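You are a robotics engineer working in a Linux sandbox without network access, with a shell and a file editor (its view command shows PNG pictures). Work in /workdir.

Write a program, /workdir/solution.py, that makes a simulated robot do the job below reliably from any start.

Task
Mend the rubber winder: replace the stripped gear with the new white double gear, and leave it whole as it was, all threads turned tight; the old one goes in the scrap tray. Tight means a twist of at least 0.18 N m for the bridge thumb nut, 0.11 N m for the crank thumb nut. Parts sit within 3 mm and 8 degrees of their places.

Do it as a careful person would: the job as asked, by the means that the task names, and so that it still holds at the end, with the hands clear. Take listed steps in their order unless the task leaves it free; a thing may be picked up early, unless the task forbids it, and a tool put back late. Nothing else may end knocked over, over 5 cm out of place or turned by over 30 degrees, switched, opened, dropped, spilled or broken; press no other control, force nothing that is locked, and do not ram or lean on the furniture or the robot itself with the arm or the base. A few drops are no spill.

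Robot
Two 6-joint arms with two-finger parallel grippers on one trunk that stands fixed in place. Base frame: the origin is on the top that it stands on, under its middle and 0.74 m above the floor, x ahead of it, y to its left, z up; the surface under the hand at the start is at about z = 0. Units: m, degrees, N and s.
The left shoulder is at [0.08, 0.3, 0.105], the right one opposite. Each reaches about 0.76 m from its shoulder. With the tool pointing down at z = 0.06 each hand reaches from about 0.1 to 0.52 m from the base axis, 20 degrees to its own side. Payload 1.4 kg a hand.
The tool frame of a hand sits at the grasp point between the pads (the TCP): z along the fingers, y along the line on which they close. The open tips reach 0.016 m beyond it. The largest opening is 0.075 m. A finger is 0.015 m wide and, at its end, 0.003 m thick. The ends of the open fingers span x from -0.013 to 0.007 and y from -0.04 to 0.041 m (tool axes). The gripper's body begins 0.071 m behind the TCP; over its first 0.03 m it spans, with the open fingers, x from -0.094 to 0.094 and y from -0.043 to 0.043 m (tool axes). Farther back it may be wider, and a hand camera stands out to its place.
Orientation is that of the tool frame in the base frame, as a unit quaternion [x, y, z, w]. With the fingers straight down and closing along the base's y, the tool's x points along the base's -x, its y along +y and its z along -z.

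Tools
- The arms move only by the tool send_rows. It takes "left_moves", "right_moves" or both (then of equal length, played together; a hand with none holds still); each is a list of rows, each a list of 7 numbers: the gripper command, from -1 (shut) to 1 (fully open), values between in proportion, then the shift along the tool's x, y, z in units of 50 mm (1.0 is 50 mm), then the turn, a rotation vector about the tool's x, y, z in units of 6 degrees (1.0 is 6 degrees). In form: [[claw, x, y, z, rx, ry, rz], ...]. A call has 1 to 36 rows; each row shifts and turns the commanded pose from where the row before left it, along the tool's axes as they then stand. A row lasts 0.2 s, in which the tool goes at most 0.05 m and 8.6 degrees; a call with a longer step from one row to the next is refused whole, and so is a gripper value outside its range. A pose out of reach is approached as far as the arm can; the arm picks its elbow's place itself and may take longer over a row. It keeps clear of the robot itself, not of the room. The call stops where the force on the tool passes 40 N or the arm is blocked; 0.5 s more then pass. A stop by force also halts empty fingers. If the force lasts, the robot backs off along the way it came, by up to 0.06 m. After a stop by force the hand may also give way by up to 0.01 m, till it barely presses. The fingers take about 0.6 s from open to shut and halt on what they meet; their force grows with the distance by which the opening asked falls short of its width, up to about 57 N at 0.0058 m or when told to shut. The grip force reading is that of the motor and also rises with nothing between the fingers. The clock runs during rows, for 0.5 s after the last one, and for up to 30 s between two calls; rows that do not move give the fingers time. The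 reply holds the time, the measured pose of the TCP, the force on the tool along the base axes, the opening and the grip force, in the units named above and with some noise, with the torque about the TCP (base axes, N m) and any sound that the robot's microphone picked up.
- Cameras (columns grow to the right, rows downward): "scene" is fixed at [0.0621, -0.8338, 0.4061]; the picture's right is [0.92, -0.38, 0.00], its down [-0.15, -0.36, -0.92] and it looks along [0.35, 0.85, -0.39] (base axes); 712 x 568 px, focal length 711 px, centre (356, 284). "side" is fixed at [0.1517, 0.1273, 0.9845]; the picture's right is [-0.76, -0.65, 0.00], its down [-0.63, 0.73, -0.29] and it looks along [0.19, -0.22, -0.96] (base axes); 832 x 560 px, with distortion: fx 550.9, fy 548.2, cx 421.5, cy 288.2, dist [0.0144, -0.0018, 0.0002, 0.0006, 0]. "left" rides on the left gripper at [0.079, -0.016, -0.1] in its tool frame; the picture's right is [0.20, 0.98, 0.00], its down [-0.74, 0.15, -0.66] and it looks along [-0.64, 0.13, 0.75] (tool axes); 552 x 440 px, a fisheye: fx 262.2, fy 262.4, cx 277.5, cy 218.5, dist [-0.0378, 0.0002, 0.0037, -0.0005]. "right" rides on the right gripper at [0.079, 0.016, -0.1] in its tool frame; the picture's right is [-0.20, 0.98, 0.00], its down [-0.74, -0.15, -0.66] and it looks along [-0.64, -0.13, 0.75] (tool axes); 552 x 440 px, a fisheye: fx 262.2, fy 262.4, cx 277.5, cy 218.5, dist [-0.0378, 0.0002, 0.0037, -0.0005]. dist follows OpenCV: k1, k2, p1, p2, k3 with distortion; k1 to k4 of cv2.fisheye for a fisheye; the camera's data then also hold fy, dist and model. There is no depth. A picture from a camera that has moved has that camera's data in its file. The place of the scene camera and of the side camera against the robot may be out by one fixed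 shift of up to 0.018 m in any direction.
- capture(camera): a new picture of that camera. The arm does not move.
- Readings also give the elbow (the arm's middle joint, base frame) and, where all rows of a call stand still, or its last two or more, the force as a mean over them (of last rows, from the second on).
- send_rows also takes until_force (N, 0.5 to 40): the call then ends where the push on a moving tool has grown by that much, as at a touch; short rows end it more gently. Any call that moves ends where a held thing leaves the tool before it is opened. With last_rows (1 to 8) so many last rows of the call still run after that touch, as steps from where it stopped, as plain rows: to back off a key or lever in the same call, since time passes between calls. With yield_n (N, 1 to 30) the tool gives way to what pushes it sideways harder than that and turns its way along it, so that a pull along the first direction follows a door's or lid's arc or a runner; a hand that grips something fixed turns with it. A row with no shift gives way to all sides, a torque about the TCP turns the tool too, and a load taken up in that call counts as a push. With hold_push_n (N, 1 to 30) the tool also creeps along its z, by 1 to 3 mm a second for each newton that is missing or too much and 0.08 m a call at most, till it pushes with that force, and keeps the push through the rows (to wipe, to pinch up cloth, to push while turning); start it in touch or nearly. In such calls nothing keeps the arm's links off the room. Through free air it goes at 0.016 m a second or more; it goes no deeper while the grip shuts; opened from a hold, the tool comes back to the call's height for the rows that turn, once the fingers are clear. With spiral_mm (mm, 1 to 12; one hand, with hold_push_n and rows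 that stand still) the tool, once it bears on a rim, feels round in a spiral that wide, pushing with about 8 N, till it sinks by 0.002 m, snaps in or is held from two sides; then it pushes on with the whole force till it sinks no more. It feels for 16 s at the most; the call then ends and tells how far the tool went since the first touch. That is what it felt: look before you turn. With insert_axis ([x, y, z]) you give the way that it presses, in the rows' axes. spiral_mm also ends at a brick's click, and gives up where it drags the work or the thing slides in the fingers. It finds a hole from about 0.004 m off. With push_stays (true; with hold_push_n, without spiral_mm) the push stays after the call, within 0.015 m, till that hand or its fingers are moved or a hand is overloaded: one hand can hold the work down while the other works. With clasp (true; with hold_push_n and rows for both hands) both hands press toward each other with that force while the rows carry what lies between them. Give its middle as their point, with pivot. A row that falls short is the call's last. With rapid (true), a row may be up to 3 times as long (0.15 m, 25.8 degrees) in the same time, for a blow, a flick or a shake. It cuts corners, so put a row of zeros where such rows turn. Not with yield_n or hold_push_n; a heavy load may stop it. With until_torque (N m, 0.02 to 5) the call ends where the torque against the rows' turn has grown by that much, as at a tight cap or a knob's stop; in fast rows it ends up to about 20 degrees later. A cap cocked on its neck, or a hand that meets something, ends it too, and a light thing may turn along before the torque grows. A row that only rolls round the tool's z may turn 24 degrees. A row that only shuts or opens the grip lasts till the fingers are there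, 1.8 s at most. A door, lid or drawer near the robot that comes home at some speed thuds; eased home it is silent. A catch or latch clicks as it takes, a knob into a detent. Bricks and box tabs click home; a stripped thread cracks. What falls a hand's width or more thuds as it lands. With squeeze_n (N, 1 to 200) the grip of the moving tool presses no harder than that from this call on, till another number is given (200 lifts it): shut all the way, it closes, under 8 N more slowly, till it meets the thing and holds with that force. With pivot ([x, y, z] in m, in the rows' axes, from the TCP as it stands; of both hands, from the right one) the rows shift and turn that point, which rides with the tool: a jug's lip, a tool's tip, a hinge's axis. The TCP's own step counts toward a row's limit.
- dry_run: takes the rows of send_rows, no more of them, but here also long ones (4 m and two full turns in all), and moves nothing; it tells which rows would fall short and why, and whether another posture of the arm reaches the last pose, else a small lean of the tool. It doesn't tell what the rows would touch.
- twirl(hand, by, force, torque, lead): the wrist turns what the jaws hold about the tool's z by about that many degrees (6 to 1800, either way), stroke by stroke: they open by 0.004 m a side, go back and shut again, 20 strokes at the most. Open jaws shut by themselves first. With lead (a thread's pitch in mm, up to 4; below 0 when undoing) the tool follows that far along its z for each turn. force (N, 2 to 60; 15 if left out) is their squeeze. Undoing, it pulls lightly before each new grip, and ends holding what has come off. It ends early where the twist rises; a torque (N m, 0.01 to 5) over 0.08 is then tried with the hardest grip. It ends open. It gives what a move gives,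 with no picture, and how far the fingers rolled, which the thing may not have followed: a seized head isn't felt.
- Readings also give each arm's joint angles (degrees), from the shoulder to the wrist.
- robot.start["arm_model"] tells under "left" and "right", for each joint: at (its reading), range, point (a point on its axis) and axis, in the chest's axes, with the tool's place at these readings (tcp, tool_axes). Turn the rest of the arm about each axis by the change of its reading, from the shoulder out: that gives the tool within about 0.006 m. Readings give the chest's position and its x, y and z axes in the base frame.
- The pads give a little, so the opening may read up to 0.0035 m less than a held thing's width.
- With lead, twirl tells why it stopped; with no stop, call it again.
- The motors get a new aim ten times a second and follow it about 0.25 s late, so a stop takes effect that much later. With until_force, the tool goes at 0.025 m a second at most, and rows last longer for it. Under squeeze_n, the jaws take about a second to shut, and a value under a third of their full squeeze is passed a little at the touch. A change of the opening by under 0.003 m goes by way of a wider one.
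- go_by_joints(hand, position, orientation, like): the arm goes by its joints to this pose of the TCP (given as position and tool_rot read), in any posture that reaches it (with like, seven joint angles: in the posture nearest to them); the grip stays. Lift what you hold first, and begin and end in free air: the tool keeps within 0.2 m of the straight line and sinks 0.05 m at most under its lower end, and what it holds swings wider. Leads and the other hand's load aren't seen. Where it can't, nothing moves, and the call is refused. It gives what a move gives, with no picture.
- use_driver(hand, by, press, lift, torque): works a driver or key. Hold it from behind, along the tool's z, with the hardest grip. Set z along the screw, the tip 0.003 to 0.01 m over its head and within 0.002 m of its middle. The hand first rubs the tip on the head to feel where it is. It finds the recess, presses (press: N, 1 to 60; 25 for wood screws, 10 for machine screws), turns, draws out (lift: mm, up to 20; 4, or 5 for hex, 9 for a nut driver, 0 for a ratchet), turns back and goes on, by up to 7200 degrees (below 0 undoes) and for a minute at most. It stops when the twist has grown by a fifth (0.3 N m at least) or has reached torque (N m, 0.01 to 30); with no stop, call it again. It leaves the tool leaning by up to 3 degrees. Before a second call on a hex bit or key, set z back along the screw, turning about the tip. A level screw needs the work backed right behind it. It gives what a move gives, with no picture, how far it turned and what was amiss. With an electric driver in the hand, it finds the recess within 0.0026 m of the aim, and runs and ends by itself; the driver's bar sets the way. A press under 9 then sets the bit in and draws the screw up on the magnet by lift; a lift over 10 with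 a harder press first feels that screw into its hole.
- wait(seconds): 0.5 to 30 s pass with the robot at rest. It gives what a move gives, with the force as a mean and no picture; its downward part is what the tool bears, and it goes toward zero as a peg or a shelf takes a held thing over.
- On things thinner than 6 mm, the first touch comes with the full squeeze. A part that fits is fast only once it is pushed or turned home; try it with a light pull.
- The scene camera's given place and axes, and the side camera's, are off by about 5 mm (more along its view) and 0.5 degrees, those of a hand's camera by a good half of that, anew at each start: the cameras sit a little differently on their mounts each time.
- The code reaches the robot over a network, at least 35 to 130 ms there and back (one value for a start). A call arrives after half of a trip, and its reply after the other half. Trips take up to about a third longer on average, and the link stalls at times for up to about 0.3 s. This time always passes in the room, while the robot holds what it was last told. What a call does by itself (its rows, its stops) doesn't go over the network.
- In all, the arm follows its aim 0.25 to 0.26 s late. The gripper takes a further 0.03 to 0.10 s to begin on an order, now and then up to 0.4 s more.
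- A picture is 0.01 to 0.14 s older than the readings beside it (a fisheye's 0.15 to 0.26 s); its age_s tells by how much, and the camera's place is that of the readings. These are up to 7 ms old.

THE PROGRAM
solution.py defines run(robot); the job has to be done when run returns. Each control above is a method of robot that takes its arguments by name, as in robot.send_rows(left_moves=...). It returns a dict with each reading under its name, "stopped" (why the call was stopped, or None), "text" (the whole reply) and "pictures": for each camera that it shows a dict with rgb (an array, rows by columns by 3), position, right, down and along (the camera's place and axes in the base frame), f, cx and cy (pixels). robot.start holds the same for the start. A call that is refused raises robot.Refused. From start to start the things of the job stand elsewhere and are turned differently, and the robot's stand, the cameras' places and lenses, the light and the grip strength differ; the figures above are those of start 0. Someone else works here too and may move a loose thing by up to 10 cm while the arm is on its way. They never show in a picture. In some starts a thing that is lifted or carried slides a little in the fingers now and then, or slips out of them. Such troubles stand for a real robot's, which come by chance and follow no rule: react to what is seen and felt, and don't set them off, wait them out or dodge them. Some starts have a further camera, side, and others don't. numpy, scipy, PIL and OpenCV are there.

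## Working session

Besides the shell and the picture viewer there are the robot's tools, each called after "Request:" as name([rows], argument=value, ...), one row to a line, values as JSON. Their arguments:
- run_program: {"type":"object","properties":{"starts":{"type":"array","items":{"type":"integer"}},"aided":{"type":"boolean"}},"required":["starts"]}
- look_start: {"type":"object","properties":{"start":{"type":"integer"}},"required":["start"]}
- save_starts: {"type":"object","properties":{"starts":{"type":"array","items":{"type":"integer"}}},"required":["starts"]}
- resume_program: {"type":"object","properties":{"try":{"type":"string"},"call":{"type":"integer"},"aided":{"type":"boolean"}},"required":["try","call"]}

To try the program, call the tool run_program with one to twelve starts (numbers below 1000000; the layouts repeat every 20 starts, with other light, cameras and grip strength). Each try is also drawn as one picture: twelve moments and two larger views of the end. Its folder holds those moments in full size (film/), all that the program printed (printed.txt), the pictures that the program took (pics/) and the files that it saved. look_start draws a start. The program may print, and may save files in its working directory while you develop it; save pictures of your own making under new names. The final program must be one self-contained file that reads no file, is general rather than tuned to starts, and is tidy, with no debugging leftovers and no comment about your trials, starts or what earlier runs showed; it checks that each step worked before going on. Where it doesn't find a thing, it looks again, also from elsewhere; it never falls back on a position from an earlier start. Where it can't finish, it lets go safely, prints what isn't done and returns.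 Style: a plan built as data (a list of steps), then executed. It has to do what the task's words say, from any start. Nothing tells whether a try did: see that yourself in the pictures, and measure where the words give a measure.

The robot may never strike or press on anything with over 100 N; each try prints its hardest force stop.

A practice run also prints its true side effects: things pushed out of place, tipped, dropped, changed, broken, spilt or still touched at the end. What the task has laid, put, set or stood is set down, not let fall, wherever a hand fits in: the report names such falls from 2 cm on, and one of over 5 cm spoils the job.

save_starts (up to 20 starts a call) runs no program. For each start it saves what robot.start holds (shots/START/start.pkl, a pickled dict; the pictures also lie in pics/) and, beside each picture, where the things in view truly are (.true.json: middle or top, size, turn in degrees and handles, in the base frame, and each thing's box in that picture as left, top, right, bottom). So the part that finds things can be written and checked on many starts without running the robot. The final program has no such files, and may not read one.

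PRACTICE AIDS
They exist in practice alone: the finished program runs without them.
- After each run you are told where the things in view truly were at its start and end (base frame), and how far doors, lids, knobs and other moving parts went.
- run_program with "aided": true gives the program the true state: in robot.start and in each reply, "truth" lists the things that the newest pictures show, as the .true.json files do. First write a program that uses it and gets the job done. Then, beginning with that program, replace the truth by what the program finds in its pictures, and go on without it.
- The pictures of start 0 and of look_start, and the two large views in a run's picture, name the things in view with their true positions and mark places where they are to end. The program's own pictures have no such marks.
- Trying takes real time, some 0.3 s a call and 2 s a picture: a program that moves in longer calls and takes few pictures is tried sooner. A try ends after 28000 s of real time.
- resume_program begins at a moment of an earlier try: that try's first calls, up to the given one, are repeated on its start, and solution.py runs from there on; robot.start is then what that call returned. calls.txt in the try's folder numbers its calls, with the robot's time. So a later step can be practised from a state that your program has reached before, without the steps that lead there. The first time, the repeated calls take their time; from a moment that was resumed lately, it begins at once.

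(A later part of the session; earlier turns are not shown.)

```bash
cd /workdir; cat src/d_hand.py
```

```text
# ---------------------------------------------------------------- hands

class Hand:
    """One arm with its camera. The readings are some degrees off, so the hand learns from each
    picture of the mat where it truly is; and its joints drag, so each is led ahead of its goal."""
    RUN_UP = np.radians([1.2, 2.8, 1.5, 1.6, 1.6, 1.6])
    SLUGGISH = np.array([0, 0, 0, 0.45, 0.45, 0.45])
    STIFFNESS = np.array([80, 80, 80, 10, 10, 10]) * 1e3

    def __init__(self, robot, side):
        self.robot, self.side = robot, side
        self.chain = Chain(robot.start, side)
        self.take(robot.start)
        self.aim = self.reported
        self.claw = 1.0
        self.mount = inverse(self.reported) @ View(robot.start["pictures"][side]).reported
        self.base = np.eye(4)
        self.offsets = np.zeros(6)
        self.fixes = []
        self.sag = np.zeros(6)
        self.load, self.grasp, self.width = None, np.eye(4), 0.0

    def take(self, reply):
        def reading(name):
            return np.array(reply[f"{self.side}_{name}"])

        self.reply = reply
        self.reported = frame(Rotation.from_quat(reading("tool_rot")).as_matrix(), reading("position") * 1e3)
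        self.joints = self.chain.solve(self.reported, np.radians(reading("joint angles"))[Chain.JOINTS])
        self.opening = float(reading("opening")) * 1e3
        self.twist = float(reading("wrist_torque") @ self.reported[:3, 2])

    def pose_at(self, joints):
        return self.base @ self.chain.forward(joints + self.offsets)[0]

    @property
    def pose(self):
        return self.pose_at(self.joints)

    @property
    def held(self):
        """The pose of the part in the jaws."""
        return self.pose @ self.grasp

    @property
    def foot(self):
        return apply(self.base, self.chain.points[SWING])

    @property
    def drag(self):
        """How far each joint trails its aim; the shoulder's friction grows with the reach."""
        return np.radians([0.3, self.bearing(self.pose[:3, 3])[1] / 310, 0.7, 0.55, 0.6, 0.6])

    def bearing(self, place):
        """The yaw at which the camera is on the shoulder's side, and the distance from the shoulder."""
        x, y = place[0] - self.foot[0], place[1] - self.foot[1]
        return np.degrees(np.arctan2(y, x)), np.hypot(x, y)

    def gripper(self, tool, opening):
        mirror = [1, np.sign(self.mount[1, 3]), 1, 1]
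        return fingers(tool, opening) + [placed(piece.faces * mirror, tool) for piece in PALM]

    def bodies(self, tool):
        """The gripper and what it holds, as convex bodies."""
        held = self.load.shape.bodies(tool @ self.grasp) if self.load else []
        return held + self.gripper(tool, max(self.opening, 37.5 * (self.claw + 1)))

    def resting_joints(self, tool):
        """Joint angles from which those for a pose are easily found."""
        bearing = self.bearing(tool[:3, 3])[0]
        return np.radians([bearing, 20, 90, 70, 90, wrap(bearing - yaw_of(tool))])

    def joints_for(self, goal, near):
        """The readings at which the tool is at `goal`, leaning outward if the wrist bends no farther."""
        limit = self.chain.high[PITCH] - np.radians(1.8) + self.offsets[PITCH]
        near = self.chain.solve(inverse(self.base) @ goal, near + self.offsets, limit) - self.offsets
        margin = np.radians(1.0)
        if (near < self.chain.low + margin).any() or (near > self.chain.high - margin).any():
            raise Trouble("a place is out of reach")
        return near

    def strain(self, tool):
        """How far a pose takes the wrist into the last degrees before its limits; 0 if it is reached with ease."""
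        try:
            left = np.degrees(self.chain.high - np.abs(self.joints_for(tool, self.resting_joints(tool))))
        except Trouble:
            return np.inf
        return max(0.0, 4 - left[PITCH], 10 - left[ROLL])

    def line(self, start, goal, step=30.0):
        """Joint angles, row by row, along a straight line from the angles `start` to a pose."""
        first = self.pose_at(start)
        way = gap(first, goal)
        count = int(np.ceil(max(np.linalg.norm(way[:3]) / step, np.degrees(np.linalg.norm(way[3:])) / 7, 1)))
        path = [start]
        for k in range(1, count + 1):
            path.append(self.joints_for(moved(first, way * k / count), path[-1]))
        return path[1:]

    def rows_to(self, aims, rapid=False):
        rows, last, longest = [], self.aim, np.array([48, np.radians(8.4)]) * (3 if rapid else 1)
        for aim in aims:
            way = gap(last, aim)
            count = max(1, int(np.ceil((np.linalg.norm(way.reshape(2, 3), axis=1) / longest).max())))
            for _ in range(count):
                rows.append([self.claw, *way[:3] @ last[:3, :3] / 50 / count, *np.degrees(way[3:] @ last[:3, :3]) / 6 / count])
                last = moved(last, way / count)
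        return rows

    def rows_along(self, path, rapid=False):
        """Rows that follow joint angles, each joint led by its drag and the wrist by its sluggishness."""
        aims, trailing, drag = [], self.joints, self.drag
        self.sense = np.zeros(6)
        for joints, coming in zip(path, path[1:] + path[-1:]):
            joints = joints + self.SLUGGISH * (coming - joints)
            under_way = np.abs(joints - trailing) > np.radians(0.08)
            self.sense = np.where(under_way, np.sign(joints - trailing), self.sense)
            trailing = np.where(under_way, joints, trailing)
            led = np.clip(joints + self.sag + self.sense * drag, self.chain.low + 0.01, self.chain.high - 0.01)
            aims.append(self.chain.forward(led)[0])
        return self.rows_to(aims + aims[-1:], rapid)

    def jaw_rows(self, opening):
        self.claw = float(np.clip(opening / 37.5 - 1, -1, 1))
        return [[self.claw, 0, 0, 0, 0, 0, 0]]

    def send(self, rows, **options):
        rows = [[float(number) for number in row] for row in rows]
        for first in range(0, len(rows), 36):
            self.take(self.robot.send_rows(**{f"{self.side}_moves": rows[first:first + 36]}, **options))
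            for row in np.array(rows[first:first + 36]):
                self.aim = self.aim @ frame(turn(np.radians(6 * row[4:])), 50 * row[1:4])
            self.note("send")
            halted = self.reply["stopped"] or "out of reach" in self.reply["text"] and "a place is out of reach"
            if halted:
                self.aim_anew()
            if self.load and self.opening < self.width - 7:
                part, self.load = self.load, None
                part.pose, part.lost = raised(self.held, MAT_Z - part.shape.lowest(self.held)), True
                raise Trouble(f"the {part.name} has slipped out")
            if halted:
                raise Trouble(f"the {self.side} arm halted: {halted}")

    def aim_anew(self):
        """Rows count from the pose last told, which drifts and is not known after a halt; so the arm is told one."""
        self.aim = self.reported
        with suppress(self.robot.Refused):
            position, orientation, joints = (list(map(float, self.reply[f"{self.side}_{name}"]))
                                             for name in ("position", "tool_rot", "joint angles"))
            self.take(self.robot.go_by_joints(hand=self.side, position=position, orientation=orientation, like=joints))

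    def drive(self, path, learn=False):
        """Follows joint angles; in free air, what the joints fall short by is kept for the next time."""
        self.send(self.rows_along(path))
        self.note("drive", path=path, learn=learn, sense=self.sense, sag=self.sag.copy())
        if learn:
            short = np.clip(path[-1] - self.joints, -0.015, 0.015) * (self.sense != 0)
            self.sag = np.clip(self.sag + 0.35 * short, -0.045, 0.045)

    def go(self, *goals, step=30.0):
        path = [self.joints]
        for goal in goals:
            path += self.line(path[-1], goal, step)
        self.drive(path[1:])

    def run_up(self, joints, which):
        """A short run that ends at `joints`: a joint that sticks cannot make a tiny step."""
        return [joints - self.RUN_UP * which * share for share in (1, 1, 0.7, 0.4, 0.17, 0)]

    def lifted(self, joints, height):
        """The joint angles with the shoulder alone turned to lift the tool by `height`."""
        rate = self.chain.forward(joints + self.offsets)[1][2, SHOULDER]
        return joints + np.eye(6)[SHOULDER] * height / rate

    def hover(self, goal, height, *via):
        """Goes by the poses `via` to where lowering the shoulder by `height` leads to `goal`."""
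        path = [self.joints]
        for pose in via:
            path += self.line(path[-1], pose)
        last = self.run_up(self.lifted(self.joints_for(goal, path[-1]), height), 1)
        self.drive(path[1:] + self.line(path[-1], self.pose_at(last[0])) + last[1:], learn=True)

    def solve_partly(self, goal, point, joints, free):
        """Turns only the joints `free` to bring a point in tool axes to its place at `goal`: with the
        shoulder alone to its height; with the wrist too, to the place itself and to the goal's heading."""
        wanted = [2] if len(free) == 1 else [0, 1, 2, 5]
        goal, joints = inverse(self.base) @ goal @ at(*point), joints.copy()
        for _ in range(4):
            pose, slope = self.chain.forward(joints + self.offsets)
            slope[:3] += np.cross(slope[3:].T, pose[:3, :3] @ point).T
            joints[free] += np.linalg.solve(slope[np.ix_(wanted, free)], gap(pose @ at(*point), goal)[wanted])
        return joints

    def line_up(self, goal, point, height, slack, heading_slack=1.5):
        """Brings the hand to where the shoulder alone lowers `point` (in tool axes) to its place at
        `goal`. True if it was there already, within `slack` each way and `heading_slack`."""
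        for attempt in range(5):
            end = self.joints_for(goal, self.joints)
            off = np.abs(self.lifted(end, height) - self.joints) > np.radians([0.6, 0.7, 1.0, 99, 99, 99]) * (0.5 + slack)
            end[:3] = np.where(off, end, self.joints)[:3]
            end = self.solve_partly(goal, point, end, [SHOULDER, PITCH, YAW, ROLL])
            if end[PITCH] > self.chain.high[PITCH] - np.radians(0.8):
                end, off[:3] = self.joints_for(goal, self.joints), True
            end = self.lifted(end, height)
            allowed = [slack / 240, slack / 190, min(np.radians(heading_slack), slack / 60)]
            off[3:] = np.abs(end - self.joints)[3:] > allowed
            self.note("miss", miss=gap(self.pose_at(self.solve_partly(goal, point, self.joints, [1])) @ at(*point), goal @ at(*point)), off=off)
            if not off.any():
                return attempt == 0
            self.drive(self.run_up(np.where(off, end, self.joints), off), learn=True)
        return False

    def lower(self, goal, point, beyond, slack=np.inf):
        """Lowers the shoulder alone, so that friction keeps the other joints lined up, aiming `beyond`
        the goal and then farther till it is within `slack` of it. Gives the height that is left."""
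        end = self.solve_partly(goal, point, self.joints, [SHOULDER])
        if np.linalg.norm(apply(self.pose_at(end), point) - apply(goal, point)) > 5:
            raise Trouble(f"the {self.side} hand does not get to its place")
        for _ in range(3):
            end = self.solve_partly(raised(goal, -beyond), point, self.joints, [SHOULDER])
            count = int(np.clip(np.degrees(np.abs(end - self.joints).max()) / 0.5, 3, 10))
            self.drive([self.joints + (end - self.joints) * k / count for k in range(1, count + 1)])
            left = (apply(self.pose, point) - apply(goal, point))[2]
            if left < slack:
                break
            beyond += min(left, 6)
        return left

    def stir(self, pose, radius, rock):
        """Leads the held part once round `pose` by the wrist, rocking it to and fro by `rock` degrees."""
        angles = np.linspace(0, 2 * np.pi, 12)
        poses = [at(radius * np.cos(angle), radius * np.sin(angle), 0) @ pose @ at(0, 0, 0, rock * np.sin(angle))
                 for angle in angles]
        self.drive([self.solve_partly(each @ inverse(self.grasp), self.grasp[:3, 3], self.joints, [SHOULDER, PITCH, YAW, ROLL])
                    for each in poses])

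    def pressing(self, pose, force):
        """The joint angles to aim at, so that the held part presses with a force (N) where it stands at `pose`."""
        joints = self.joints_for(pose @ inverse(self.grasp), self.joints)
        tool, slope = self.chain.forward(joints + self.offsets)
        return joints + (slope[:3].T + np.cross(slope[3:].T, tool[:3, :3] @ self.grasp[:3, 3])) @ force / self.STIFFNESS

    def coax(self, pose, way):
        """Tips the held part toward `way` and pushes it there, so that the pin's edge dips into the hole;
        then draws it back till that edge catches, and rights it."""
        path = []
        for row in range(1, 23):
            tilt, push, down = (np.interp(row, [0, 4, 6, 14, 16, 22], keys) for keys in (
                [0, 7, 7, 7, 7, 0], [0, 4, 4, -4, -4, 0], [2.3, 2.3, 2.3, 2.3, 2.3, 5]))
            tipped = shifted(pose, at(*pose[:3, 3]), np.r_[0, 0, 0, np.cross(UP, way) * tilt])
            path.append(self.pressing(tipped, way * push - UP * down))
        self.drive(path)

    def grip(self, opening=None, squeeze=None):
        """Eases the arm where it stands and sets the jaws; with no opening, they shut."""
        rows = self.rows_along([self.joints])[:-1] + self.jaw_rows(opening or 0.0) * 2
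        self.send(rows, **({"squeeze_n": squeeze} if squeeze else {}))

    def swing_rows(self, place, start, end, speed=80.0):
        """Rows that turn the upright tool about its z, from one yaw to another, as it moves to `place`."""
        first, count = self.pose[:3, 3], int(np.ceil(abs(end - start) / (0.2 * speed))) + 1
        shares = np.arange(1, count + 1) / count
        path = [self.joints]
        for share in shares - np.sin(2 * np.pi * shares) / (4 * np.pi):
            goal = tool_at(*first + (place - first) * min(1.0, 3 * share), start + (end - start) * share)
            path.append(self.joints_for(goal, path[-1]))
        return self.rows_along(path[1:], rapid=True)

    def picture(self):
        view = View(self.robot.capture(camera=self.side)["pictures"][self.side])
        view.pose = self.pose @ self.mount
        return view

    def look(self):
        """Takes a picture and learns from the mat in it where the hand is."""
        view = self.picture()
        pose = view.fit_to_mat(view.pose, inverse(self.mount)[:3, 3])
        self.note("look", view=view, fit=pose)
        view.placed = pose is not None and abs(pose[2, 3] - view.pose[2, 3]) < 18
        if view.placed:
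            view.pose = pose
            self.fixes.append((self.joints, pose))
            self.calibrate()
        view.fingers = fingers(self.pose, self.opening)
        return view

    def calibrate(self):
        """Fits the arm's base and joint offsets to all pictures, then the offsets to the newest."""
        tools = [(joints, pose @ inverse(self.mount)) for joints, pose in self.fixes[-60:]]
        scale = np.array([1, 1, 1, 200, 200, 200.0])
        for _ in range(2):
            slopes, misses = [], []
            for joints, tool in tools:
                pose, slope = self.chain.forward(joints + self.offsets)
                slopes.append(np.hstack([np.eye(6)[:, :3], slope]) * scale[:, None])
                misses.append(gap(pose, inverse(self.base) @ tool) * scale)
            slopes.append(np.eye(9)[3:] * 30)
            misses.append(-self.offsets * 30)
            step = np.linalg.lstsq(np.vstack(slopes), np.concatenate(misses), rcond=None)[0]
            self.base, self.offsets = self.base @ at(*step[:3]), self.offsets + step[3:]
        joints, tool = tools[-1]
        self.offsets = self.chain.solve(inverse(self.base) @ tool, joints + self.offsets) - joints

    def note(self, *args, **data):
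        pass
```

```bash
cd /workdir; cat src/f_bench.py
```

```text
# ---------------------------------------------------------------- finding things

def reddish(rgb):
    red, green, blue = np.moveaxis(rgb, -1, 0)
    return (red > 1.7 * green) & (red > 1.5 * blue) & (green < 1.45 * blue + 8) & (red > 45)


def on_mat(place):
    return -140 < place[0] < 220 and abs(place[1]) < 430


def find_winder(view):
    """The grid square, as a shift, in which the red bridge and deck cover most red pixels."""
    pixels = np.argwhere(reddish(view.rgb)[::2, ::2])[:, ::-1] * 2.0
    sight = view.rays(pixels) @ view.pose[:3, :3].T
    sight = sight[sight[:, 2] < -0.4]
    shifts = combinations(np.arange(-8, 9), np.arange(-12, 13)) * GRID_STEP
    covered = np.zeros((len(shifts), len(sight)), bool)
    for z, half_width in ((88.5, 18), (83.5, 18), (53, 31), (48, 31)):
        hits = view.pose[:2, 3] + sight[:, :2] * (z - view.pose[2, 3]) / sight[:, 2:]
        covered |= (np.abs(hits - shifts[:, None] - [0, -1]) < [half_width + 1, 91]).all(-1)
    counts = covered.sum(1)
    return shifts[counts.argmax()] if counts.max() > max(300, 0.6 * len(sight)) else None


class Bench:
    """What is known of the things on the mat, and the ways of finding them and getting round them."""
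    LOOKOUTS = combinations([-90, 90], [-330, -200, -70, 70, 200, 330], [MAT_Z])
    CELLS = combinations(np.arange(-220, 300, 2), np.arange(-490, 490, 2), [MAT_Z]).reshape(-1, 490, 3)
    ARM_FOOT = np.array([[x, y, 115.0] for radius in (24, 48, 72) for x, y in circle(radius)])
    LEAFLET = np.array([[238 + 0.75 * z, y, z] for y in range(-200, 201, 20) for z in range(20, 250, 20)])

    def __init__(self, robot):
        self.right, self.left = Hand(robot, "right"), Hand(robot, "left")
        self.parts = make_parts()
        new_gear, crank = self.parts["new gear"], self.parts["crank"]
        new_gear.pose, new_gear.lost = at(-55, -160, MAT_Z), True
        crank.pose = shifted(crank.home, crank.home, [0, 0, 0, -2, 0, 0])
        self.views = []

    def lying(self, *but):
        return [part for part in self.parts.values() if part not in (self.right.load, self.left.load, *but)]

    def obstacles(self, *but):
        """Points on all that stands about; a lost part counts where it was last."""
        return np.vstack([self.LEAFLET, self.ARM_FOOT + self.right.foot, self.ARM_FOOT + self.left.foot]
                         + [apply(part.pose, part.shape.rims) for part in self.lying(*but)])

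    def sight(self, view, part):
        """A picture with the bodies that may hide a part in it: first the fingers, then the rest."""
        others = [other for other in self.lying(part) if not other.lost and other.shape is not TRAY]
        return view, view.fingers + [body for other in others for body in other.shape.bodies(other.pose)]

    def look(self, hand):
        view = hand.look()
        if view.placed:
            self.views = self.views[-7:] + [view]
            if np.linalg.norm(hand.pose[:2, 3]) < 110:
                self.follow_winder(view)
        return view

    def travel(self, hand, goal, height):
        """Goes over all that is in the way to where lowering the shoulder by `height` leads to `goal`."""
        start, end, obstacles, joints = hand.pose, raised(goal, height), self.obstacles(), hand.joints
        count = int(max(np.linalg.norm((end - start)[:2, 3]) / 24, abs(yaw_of(end) - yaw_of(start)) / 7,
                        abs(tilt_of(end) - tilt_of(start)) / 7, 1))
        poses = [between(start, end, k / count) for k in range(count + 1)]
        heights = []
        for pose in poses:
            near = obstacles[np.linalg.norm(obstacles[:, :2] - pose[:2, 3], axis=1) < 170 + 2 * (180 - tilt_of(pose))]
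            rise = 0.0
            for _ in range(3):
                joints = hand.joints_for(raised(pose, rise), joints)
                tool = hand.pose_at(joints)
                sunk = MAT_Z + 10 - hand.load.shape.lowest(tool @ hand.grasp) if hand.load else 0.0
                rise += max(0.0, sunk, -headroom(near, hand.bodies(tool), 14))
            heights.append(pose[2, 3] + rise)
        heights = np.minimum(np.maximum.accumulate(heights), np.maximum.accumulate(heights[::-1])[::-1])
        heights = ndimage.maximum_filter1d(heights, 3)
        hand.hover(goal, height, *(raised(pose, z - pose[2, 3]) for pose, z in zip(poses, heights)))

    def peer(self, hand, place, turned=0, height=80):
        """Takes a picture past the open jaws from about `height` above a place."""
        bearing, distance = hand.bearing(place)
        tool = at(*hand.foot[:2], place[2] + height, bearing) @ tool_at(np.clip(distance, 190, 420), 0, 0, turned)
        hand.jaw_rows(75)
        self.travel(hand, raised(tool, max(0.0, -headroom(self.obstacles(), hand.bodies(tool), 35))), 0)
        return self.look(hand)

    def match(self, view, part, pose, reach=4.0, swing=6):
        """The part's pose near the given one and at its height, or None if the picture does not show it.
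        A part that has tipped over may show only its shaded side."""
        tipped = tilt_of(pose) > 10
        swing *= bool(part.period) or tipped
        spreads, reaches = [reach / 2, reach / 2, 0, 0, 0, swing / 2], [reach, reach, 0, 0, 0, swing]
        return self.judged([self.sight(view, part)], part, pose, at(*pose[:3, 3]), spreads, reaches,
                           enough=0.33 if tipped else 0.4, shaded=tipped)

    def match_on_pin(self, view, part, pose, reach=4.5):
        """Likewise for a part on its pin, whose height is in doubt."""
        pose, swing = at(*part.home[:2, 3], pose[2, 3], yaw_of(pose)), 6 * bool(part.period)
        spreads, reaches = [0.2, 0.2, 3, 1, 0.5, swing / 2], [0, 0, reach, 2 * (part.shape is CRANK), 0, swing]
        return self.judged([self.sight(view, part)], part, pose, pose, spreads, reaches)

    def judged(self, sights, part, *how, enough=0.4, shaded=False):
        """Fits the part to the sights, and gives its pose if edges and colour bear that out."""
        pose, shares = part.shape.fit(sights, *how)
        colours = [part.shape.coloured(*sight, pose) for sight in sights]
        colour = max((each for each in colours if each is not None and not shaded), default=1.0)
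        share = np.sort(shares)[-2:].min()
        self.right.note("match", part=part.name, at=pose, score=share, colour=colour)
        return pose if share > enough and colour > 0.5 or share > 0.6 and colour > 0.15 else None

    def follow_winder(self, view):
        """The winder stands loose: where it has been pushed, all places on it move along."""
        winder = self.parts["frame"]
        pose = self.match(view, winder, winder.pose, 2.4, 1)
        if pose is not None and (np.abs(gap(winder.pose, pose)[[0, 1, 5]]) > [0.7, 1.6, 0.007]).any():
            shift, winder.pose = pose @ inverse(winder.pose), pose
            self.right.note("say", text=f"WINDER {pose[:2, 3]} {yaw_of(pose):.2f}")
            for part in self.parts.values():
                part.pose = shift @ part.pose if part.on_winder else part.pose
                part.home = shift @ part.home

    def traces(self, view, part):
        """Maps over the table of the edges in a picture that nothing known accounts for, which count most
        near the part's colour: those in the open, how much is in the open, and those on known things."""
        eye, known = view.pose[:3, 3], np.zeros(view.rgb.shape[:2], np.uint8)
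        for other in [each for each in self.lying() if not each.lost] + [Part("mat", MAT)]:
            points = apply(other.pose, other.shape.edges(*self.sight(view, other), other.pose)[0])
            known[tuple(np.round(view.project(points)).astype(int).T[::-1])] = 1
        strange = (np.linalg.norm(view.slopes, axis=(0, 3)) > 0.022) & (cv2.dilate(known, np.ones((7, 7))) == 0)
        coloured = ndimage.uniform_filter(part.shape.colour(view.rgb / view.grey).astype(np.float32), 5)
        points = self.CELLS + UP * min(part.shape.middle[2], 12)
        pixels = view.project(points)
        seen = view.inside(pixels) & (np.linalg.norm(points - eye, axis=-1) < 2.0 * eye[2])
        seen[seen] = in_sight(points[seen], eye, view.fingers, 3.0)
        bare = seen.copy()
        bare[seen] = in_sight(points[seen], eye, self.sight(view, part)[1][2:], 1.0)
        weights = view.sample(strange * np.minimum(0.1 + 3 * coloured, 1), pixels)
        return [ndimage.gaussian_filter(each * 1.0, 0.33 * part.shape.radius, mode="constant")
                for each in (weights * bare, bare, weights * (seen & ~bare))]

    def sightings(self, part, looks):
        """Places where the part may be, each with a merit, from pictures and their traces.
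        Traces that go on to both sides, as those of a long edge do, count little."""
        def peaks(merits):
            tops = (merits > 0.03) & (merits == ndimage.maximum_filter(merits, int(part.shape.radius / 2) + 3))
            rings = np.argwhere(tops)[:, None] + circle(part.shape.radius + 4)
            beside = np.minimum(*np.hsplit(ndimage.map_coordinates(merits, np.moveaxis(rings, -1, 0), order=1), 2)).max(1)
            return zip(merits[tops] - 0.9 * np.minimum(beside, merits[tops]), self.CELLS[tops] + UP * lift)

        lift = min(part.shape.middle[2], 12)
        edges, bare, _ = np.sum([traces for _, traces in looks], axis=0)
        found = [(merit if on_mat(place) else 0.3 * merit, place) for merit, place in peaks(edges / (bare + 0.3))]
        for view, traces in looks:
            eye, bodies = view.pose[:3, 3], self.sight(view, part)[1][2:]
            for merit, place in peaks(0.4 * traces[2]):
                spans = [span(eye, place - eye, faces, 1.0) for faces in bodies]
                first = min([enters for enters, leaves in spans if 0 < enters < leaves] + [1.0])
                found.append((merit, eye + (place - eye) * (first + lift / (place - eye)[2])))
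        return found

    def inspect(self, hand, part, guess):
        """Looks at a place from three sides, and gives the part's pose there, however it lies, or None."""
        part.pose = at(*guess - part.shape.middle)
        views = [self.peer(hand, guess, turned) for turned in (60, 0, -60)]
        sights = [self.sight(view, part) for view in views if view.placed]
        return self.locate(sights, part, guess) if len(sights) > 1 else None

    def may_lie(self, sights, part, pose):
        """Whether a part could lie so: in sight, borne by something, and not inside anything else."""
        rims, middle = apply(pose, part.shape.rims), apply(pose, part.shape.middle)
        in_view = sorted(view.shows(rims, bodies).mean() for view, bodies in sights)[-2]
        room = clearance(rims, sights[0][1][2:])
        lowest, ground = part.shape.lowest(pose), MAT_Z * on_mat(middle)
        taken = any(np.linalg.norm(other.middle - middle) < 7 for other in self.lying(part) if other.holds and not other.lost)
        steady = part.shape.radius > 16 or any(abs(tilt_of(rest) - tilt_of(pose)) < 14 for rest in part.shape.rests)
        borne = lowest < ground + 6 and steady or room < 4 or clearance(self.obstacles(part), part.shape.bodies(pose)) < 0
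        return in_view > 0.45 and borne and lowest > MAT_Z * on_mat(middle * 1.12) - 2.5 and room > -3.5 and not taken

    def locate(self, sights, part, guess):
        """The pose of a part that lies anyhow near `guess`, or None."""
        def refined(pose):
            pose = shape.fit(sights, pose, pose @ at(*shape.middle), anyhow)[0]
            if part.rock > 5:
                pose = shape.fit(sights, pose, pose, [1, 1, 1, 2, 2, 90], [0, 0, 0, 0, 0, 90])[0]
            pose, shares = shape.fit(sights, pose, pose @ at(*shape.middle), anyhow, [1.6, 1.6, 1.6, 0, 0, 0])
            return shares.sum() * (1 + self.may_lie(sights, part, pose)), pose

        def best(fits):
            return max(fits, key=lambda fit: fit[0])

        shape, anyhow = part.shape, [2, 2, 2, 6, 6, 6]
        poses = shape.tumble(sights, guess, MAT_Z * on_mat(guess * 1.12))
        if part.first and np.linalg.norm(guess - part.seat[:3, 3]) < shape.radius + 25:
            poses.append(part.seat)
        fit = best(map(refined, poses))
        pose = best([fit, refined(shape.flipped(fit[1]))])[1]
        if shape in (SPACER, BRIDGE, TRAY) and tilt_of(pose) > 90:
            pose = shape.flipped(pose)
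        if tilt_of(pose) < (20 if shape.radius < 16 else 5) and abs(pose[2, 3] - MAT_Z) < 3.5:
            pose, anyhow = at(*pose[:2, 3], MAT_Z, yaw_of(pose)), [2, 2, 0, 0, 0, 3]
        centre = apply(pose, [0, 0, shape.middle[2]])
        if tilt_of(pose) < 30 and np.hypot(*(centre - part.home[:3, 3])[:2]) < 3 and centre[2] < part.first:
            pose = at(*part.home[:2, 3], centre[2] - shape.middle[2], yaw_of(pose))
            return self.judged(sights, part, pose, pose @ at(*shape.middle), [0.3, 0.3, 2, 1, 1, 3])
        enough = 0.38 if shape.radius > 16 and on_mat(guess) else 0.62
        pose = self.judged(sights, part, pose, pose @ at(*shape.middle), anyhow, enough=enough)
        return pose if pose is not None and self.may_lie(sights, part, pose) else None

    def seek(self, hand, part):
        """Looks for a part from one place after another, beginning where it was last."""
        last, part.lost, tried, looks = part.pose, True, [], []
        near = np.r_[part.middle[:2], MAT_Z]
        on_pin = part.first and np.linalg.norm((last - part.home)[:2, 3]) < 25
        pin = [(1.0, apply(raised(part.home, 8), part.shape.middle))] if on_pin else []
        lookouts = [place for place in self.LOOKOUTS if hand.bearing(place)[1] < 560]
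        for place in [near] + sorted(lookouts, key=lambda place: np.linalg.norm(place - near)):
            for turned in (-50, 50):
                view = self.peer(hand, place, turned, 130)
                looks.append((view, self.traces(view, part)))
            found = pin + self.sightings(part, looks)
            for _ in range(2):
                found = [each for each in found if all(np.linalg.norm(each[1] - other) > 16 for other in tried)]
                if found:
                    tried.append(max(found, key=lambda each: each[0] / (200 + np.linalg.norm(each[1] - near)))[1])
                    self.right.note("say", text=f"INSPECT {part.name} {tried[-1]} of {[(round(m, 2), *p.round()) for m, p in sorted(found, key=lambda e: -e[0])[:4]]}".replace("np.float64", ""))
                    pose = self.inspect(hand, part, tried[-1])
                    if pose is not None:
                        part.pose, part.lost, self.views = pose, False, self.views[-3:]
                        return
        raise Trouble(f"the {part.name} is not to be found")

    def take_stock(self, hand, wanted):
        """Seeks the wanted part if it is lost, then each loose part that the last pictures should have shown but did not."""
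        if wanted.lost:
            self.seek(hand, wanted)
        for part in self.lying():
            if part.holds and not part.on_winder and not part.lost and self.is_missing(part):
                self.right.note("say", text=f"MISSING {part.name}")
                self.seek(hand, part)

    def is_missing(self, part):
        views = [view for view in self.views if np.linalg.norm(view.pose[:3, 3] - part.middle) < 270
                 and view.shows(apply(part.pose, part.shape.flesh), self.sight(view, part)[1]).mean() > 0.7]
        return views and all(self.match(view, part, part.pose) is None for view in views[-2:])
```

```bash
cd /workdir; cat src/g_handling.py
```

```text
# ---------------------------------------------------------------- handling things

class Handling(Bench):
    """Picking up, setting down and sliding onto pins."""
    HOVER = 16

    def __init__(self, robot):
        super().__init__(robot)
        self.reserved = []

    def grip_for(self, hand, part):
        """The handiest grip that the arm reaches and that touches nothing, with the part's width there; or None."""
        bearing, obstacles = hand.bearing(part.middle)[0], self.obstacles(part)
        grip = part.grip((part.heading or bearing) - yaw_of(part.pose))
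        if part.on_winder and abs(wrap(yaw_of(part.pose @ grip) - bearing)) < 110:
            return grip, part.width
        own = apply(part.pose, part.shape.rims)
        for margin, slant in ((4, 0.21), (1, 0.21), (1, 0.5)):
            for grip, (_, width, depth, _) in part.grips(bearing):
                tool = part.pose @ grip
                if tilt_of(tool) > 133 and abs(tool[2, 1]) < slant:
                    lifted = part.tool_for(grip, width)
                    bodies = hand.gripper(lifted, width + PLAY)
                    if ((lifted - tool)[2, 3] < depth + 1 and headroom(own, bodies, 0.3) > 0
                            and not hand.strain(lifted) and headroom(obstacles, bodies, margin) > 0):
                        return grip, width
        return None

    def nudge(self, hand, part):
        """Pushes a part that cannot be gripped a little way with the shut jaws, to where it has most room."""
        bearing, obstacles, rims = hand.bearing(part.middle)[0], self.obstacles(part), apply(part.pose, part.shape.rims)
        ground, pushes = max(part.shape.lowest(part.pose), MAT_Z * on_mat(part.middle)), []
        for way, turned, lean in product(np.insert(circle(1), 2, 0, axis=1), (0, 90, -90), (0, 30)):
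            behind = part.middle + way * (((rims - part.middle) @ way).min() - 11)
            first = tool_at(*behind[:2], 0, bearing + turned, lean) @ at(*-FINGERTIP)
            first = raised(first, ground + 2 - underside(first, 0))
            last, end = at(*way * 45) @ first, at(*way * 40) @ part.pose
            swept = [body for share in np.linspace(0, 1, 5) for body in hand.gripper(between(first, last, share), 0)]
            if (headroom(rims, hand.gripper(first, 0), 2) > 0 and not hand.strain(first) + hand.strain(last)
                    and headroom(obstacles, swept, 2) > 0):
                room = min(20, clearance(obstacles, part.shape.bodies(end)))
                pushes.append((room + 8 * on_mat(end[:3, 3] * 1.15) - 0.02 * (abs(turned) + lean), first, last))
        if not pushes:
            raise Trouble(f"the {part.name} cannot be reached where it lies")
        _, first, last = max(pushes, key=lambda push: push[0])
        hand.note("say", text=f"NUDGE {part.name} {first[:3, 3]} to {last[:3, 3]}")
        hand.send(hand.jaw_rows(0))
        self.travel(hand, first, self.HOVER)
        self.look(hand)
        hand.line_up(first, FINGERTIP, self.HOVER, 2, 4)
        hand.lower(first, FINGERTIP, 0)
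        hand.go(last, step=4)
        hand.go(between(last, first, 0.3), step=6)

    def reach_for(self, hand, part, grip, width):
        """Brings the open jaws round a part. A tall one that stands loose gets a wide berth."""
        rims = apply(part.pose, part.shape.rims) - apply(part.pose @ grip, FINGERTIP)
        berth = 0 if part.on_winder else max(0, rims[np.hypot(*rims.T[:2]) < 30, 2].max() - self.HOVER)
        hand.grasp, hand.width, height = inverse(grip), width, self.HOVER + berth
        hand.jaw_rows(width + PLAY + berth / 2)
        self.travel(hand, part.tool_for(grip, width), height)
        for _ in range(4):
            view = self.look(hand)
            pose = self.match(view, part, part.pose, *((1.6, 3 * max(2, part.rock)) if part.on_winder else ()))
            if pose is None:
                part.lost = True
                raise Trouble(f"the {part.name} is not where it was")
            part.pose = pose
            if hand.line_up(part.tool_for(grip, width), FINGERTIP, height, 1.2):
                break
        hand.lower(part.tool_for(grip, width), FINGERTIP, 0.7, 1.5)

    def close_on(self, hand, part):
        hand.grip()
        if not -4.5 < hand.opening - hand.width < 2.5:
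            part.lost = True
            raise Trouble(f"the jaws missed the {part.name}")
        view, across = hand.look(), hand.pose[:3, 1]
        pose = at(*across * (across @ (hand.pose - part.pose @ inverse(hand.grasp))[:3, 3])) @ part.pose
        part.pose, shares = part.shape.fit([self.sight(view, part)], pose, at(*pose[:3, 3], yaw_of(hand.pose)),
                                           [0.7, 0.3, 0, 0.5, 0.7, 2 * bool(part.period)], [1.6, 0, 0, 0, 0, 0])
        hand.note("match", part=part.name, at=part.pose, score=shares[0], colour=None)
        if shares[0] < 0.25 and tilt_of(part.pose) > 10:
            part.lost = True
            raise Trouble(f"the {part.name} has turned over in the jaws")
        hand.load, hand.grasp = part, inverse(hand.pose) @ part.pose

    def check_grasp(self, hand):
        """Looks at the held part, and follows it if it has slid or swung between the pads."""
        part, view = hand.load, hand.look()
        how = [(view, view.fingers)], hand.held, at(*apply(hand.pose, [0, 0, 8]), yaw_of(hand.pose))
        part.pose, (best,) = part.shape.fit(*how, [0.2, 0.2, 0, 0.3, 0.4, 0.5 * bool(part.period)])
        kept, kept_share = part.pose, best
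        for reaches, enough in (([5, 0, 10, 0, 6, 0], 0.88), ([2.4, 0, 2.4, 0, 35, 0], 0.55)):
            if best < enough:
                pose, (share,) = part.shape.fit(*how, [1.5, 0.3, 2, 0.7, 5, bool(part.period)], reaches)
                if share > max(best + 0.1, 0.35):
                    part.pose, best = pose, share
        hand.note("grasp", part=part.name, was=hand.held, kept=kept, slid=part.pose, scores=(kept_share, best))
        hand.grasp = inverse(hand.pose) @ part.pose
        return view

    def lift(self, hand):
        part, start = hand.load, hand.pose
        clear = part.first + 4 if part.on_winder else part.pose[2, 3] + 16
        for extra in (5, 12, 20):
            hand.go(raised(start, max(0, clear - (start @ hand.grasp)[2, 3]) + extra), step=6)
            self.check_grasp(hand)
            if part.pose[2, 3] > clear:
                return
        raise Trouble(f"the {part.name} does not come free")

    def fetch(self, hand, part):
        """Ends with the part in the usual grip, clear of what it stood on. One that has gone astray
        is sought, one that lies awkwardly is nudged, and one that has fallen over is first stood up."""
        for _ in range(6):
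            if hand.load is not part:
                if part.lost:
                    self.seek(hand, part)
                grip = self.grip_for(hand, part)
                if grip is None:
                    part.lost = True
                    self.nudge(hand, part)
                    continue
                self.reach_for(hand, part, *grip)
                self.close_on(hand, part)
            self.lift(hand)
            if hand.width == part.width and part.is_usual(inverse(hand.grasp)):
                return
            self.stand_up(hand)
        raise Trouble(f"the {part.name} cannot be taken up")

    def stand_up(self, hand):
        """Sets the held part on the mat as nearly upright as the hand can lean."""
        part, tool = hand.load, inverse(hand.grasp)
        axis = np.cross(tool[:3, 2], -UP)
        for lean in range(58 if tilt_of(tool) < 60 else 46, 0, -4):
            excess = np.radians(max(0, 180 - tilt_of(tool) - lean))
            attitude = frame(turn(axis * excess / (np.linalg.norm(axis) + 1e-9)), [0, 0, 0])
            if underside(attitude @ tool, hand.opening) > min(part.shape.lowest(attitude), apply(attitude @ tool, FINGERTIP)[2]) - 3:
                break
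        hand.note("say", text=f"STAND UP lean {lean} rel {180 - tilt_of(tool):.0f} left {tilt_of(attitude):.0f}")
        self.set_down(hand, self.free_spot(hand, part, hand.grasp, attitude))

    def free_spot(self, hand, part, grasp, attitude=np.eye(4), zone=(0, np.inf)):
        """The nearest place on the mat where the part can be set down and picked up again, within a zone
        of distances from the left arm. A tipped part gets room to topple and is made to point sideways,
        with room for the hand to lean in from there next."""
        obstacles, here = np.vstack([self.obstacles(part), *self.reserved]), hand.pose[:2, 3]
        places = [place for place in sorted(MAT_POINTS, key=lambda place: np.linalg.norm(place[:2] - here))
                  if 200 < hand.bearing(place)[1] < 380 and zone[0] < self.left.bearing(place)[1] < zone[1]]
        tipped = tilt_of(attitude) > 25
        rooms = [(12, 30, [0, 180]), (12, 30, [0])] if tipped else [(24, 0, [0]), (12, 0, [0])]
        turns = (90, -90, 70, -70, 0) if tipped else (0, 45, -45, 90, -90)
        for (margin, border, sides), turned, place in product(rooms + [(5, 0, [0])], turns, places):
            bearing = hand.bearing(place)[0]
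            pose = at(*place, bearing + turned - yaw_of(attitude @ inverse(grasp))) @ attitude
            pose = raised(pose, MAT_Z - part.shape.lowest(pose))
            rims, tool = apply(pose, part.shape.rims), pose @ inverse(grasp)
            tools = (shifted(tool, at(*place), [0, 0, 0, 0, 0, side]) for side in sides)
            if ((tipped or abs(wrap(part.heading + yaw_of(pose) - bearing, part.period or 1)) < 100)
                    and rims[:, 0].min() > border - 135 and np.abs(rims[:, 1]).max() < 420 - border
                    and hand.bearing(rims.T)[1].max() < 430 and headroom(obstacles, part.shape.bodies(pose), margin) > 0
                    and all(headroom(obstacles, hand.gripper(each, hand.width + PLAY), min(margin, 12)) > 0 for each in tools)
                    and not hand.strain(tool)):
                return pose
        raise Trouble(f"there is no room for the {part.name}")

    def turned_for(self, hand, pose, yaw, period=0):
        """The pose turned about its z, by whole periods, to bring the holding tool nearest to `yaw`."""
        turned = wrap(yaw - yaw_of(pose @ inverse(hand.grasp)))
        return pose @ at(0, 0, 0, turned - wrap(turned, period) if period else turned)

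    def turned_clear(self, hand, pose):
        """The pose of a round part, turned so that the holding hand touches nothing and reaches it well."""
        def trouble(pose):
            tool = pose @ inverse(hand.grasp)
            return headroom(obstacles, hand.gripper(tool, hand.width + PLAY), 6) < 0, hand.strain(raised(tool, 12))

        obstacles, bearing = self.obstacles(), hand.bearing(pose[:3, 3])[0]
        return min((self.turned_for(hand, pose, bearing + turned) for turned in TURNS), key=trouble)

    def let_go(self, hand):
        """Opens the jaws, lifts them off and looks at how the part stands."""
        hand.load.pose, hand.load, self.views = hand.held, None, []
        hand.grip(hand.width + 12)
        hand.go(raised(hand.pose, self.HOVER + 6), step=6)
        return self.look(hand)

    def set_down(self, hand, pose):
        """Lowers the held part till it bears, and lets go. If it does not stay so, it counts as lost."""
        part = hand.load
        self.travel(hand, pose @ inverse(hand.grasp), 26)
        self.check_grasp(hand)
        goal, point = pose @ inverse(hand.grasp), apply(hand.grasp, part.shape.middle)
        goal = raised(goal, max(0.0, MAT_Z - underside(goal, hand.opening)))
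        hand.line_up(goal, point, 26, 3, 4)
        left = hand.lower(goal, point, 4, 2.5)
        hand.note("seat", part=part.name, off=gap(pose, hand.held))
        if left > 5:
            self.reserved.append(apply(pose, part.shape.rims))
            raise Trouble(f"something is in the way of the {part.name}")
        view = self.let_go(hand)
        upright = at(*part.pose[:2, 3], part.shape.lowest(pose), yaw_of(part.pose))
        found = self.match(view, part, upright) if tilt_of(pose) < 20 else None
        part.pose, part.lost = (part.pose, True) if found is None else (found, False)

    def work_down(self, hand, aim, height, radii):
        """Stirs the held part round `aim`, in one circle after another, till it is below `height`."""
        for radius in radii:
            hand.note("probe", part=hand.load.name, off=gap(aim, hand.held))
            if hand.held[2, 3] < height:
                break
            hand.stir(aim, radius, hand.load.rock)
        return hand.held[2, 3] < height

    def thread(self, hand, seat, first, gates):
        """Brings the held part over a pin that ends at the height `first`, works it into the close fits
        that begin at the heights `gates`, and slides it down to the pose `seat`."""
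        def level(height):
            return raised(seat, height - seat[2, 3])

        part, entry, height = hand.load, level(gates[0]), first - gates[0] + 9
        self.travel(hand, entry @ inverse(hand.grasp), height)
        for _ in range(5):
            self.check_grasp(hand)
            goal, point = entry @ inverse(hand.grasp), hand.grasp[:3, 3]
            if hand.line_up(goal, point, height, 0.55, 0.5 if part.shape is BRIDGE else 1.5):
                break
        hand.lower(goal, point, 7)
        self.check_grasp(hand)
        for x, y in [(1, 1), (1, -1), (-1, 1), (1, 1), (1, -1), (-1, -1)] * (part.shape is CRANK):
            hand.note("probe", part=part.name, off=gap(entry, hand.held))
            if hand.held[2, 3] > gates[0] - 2.5:
                hand.coax(entry, np.array([x, y, 0]) / np.sqrt(2))
        free = all(self.work_down(hand, level(gate - 7), gate - 3, (0.8, 1.5, 2.2, 3.2, 4.5, 6.0)) for gate in gates)
        for stage in np.linspace(gates[-1] - 7, seat[2, 3], int((gates[-1] - seat[2, 3]) / 16) + 2)[1:]:
            if free:
                hand.go(level(stage - 2) @ inverse(hand.grasp), step=4)
                free = self.work_down(hand, level(stage - 3), stage + 2, (0.5, 0.5, 1.0))
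        view = self.check_grasp(hand)
        if part.pose[2, 3] > min(gates[-1] - 3, seat[2, 3] + 12):
            self.follow_winder(view)
            raise Trouble(f"the {part.name} does not go onto its pin")
```

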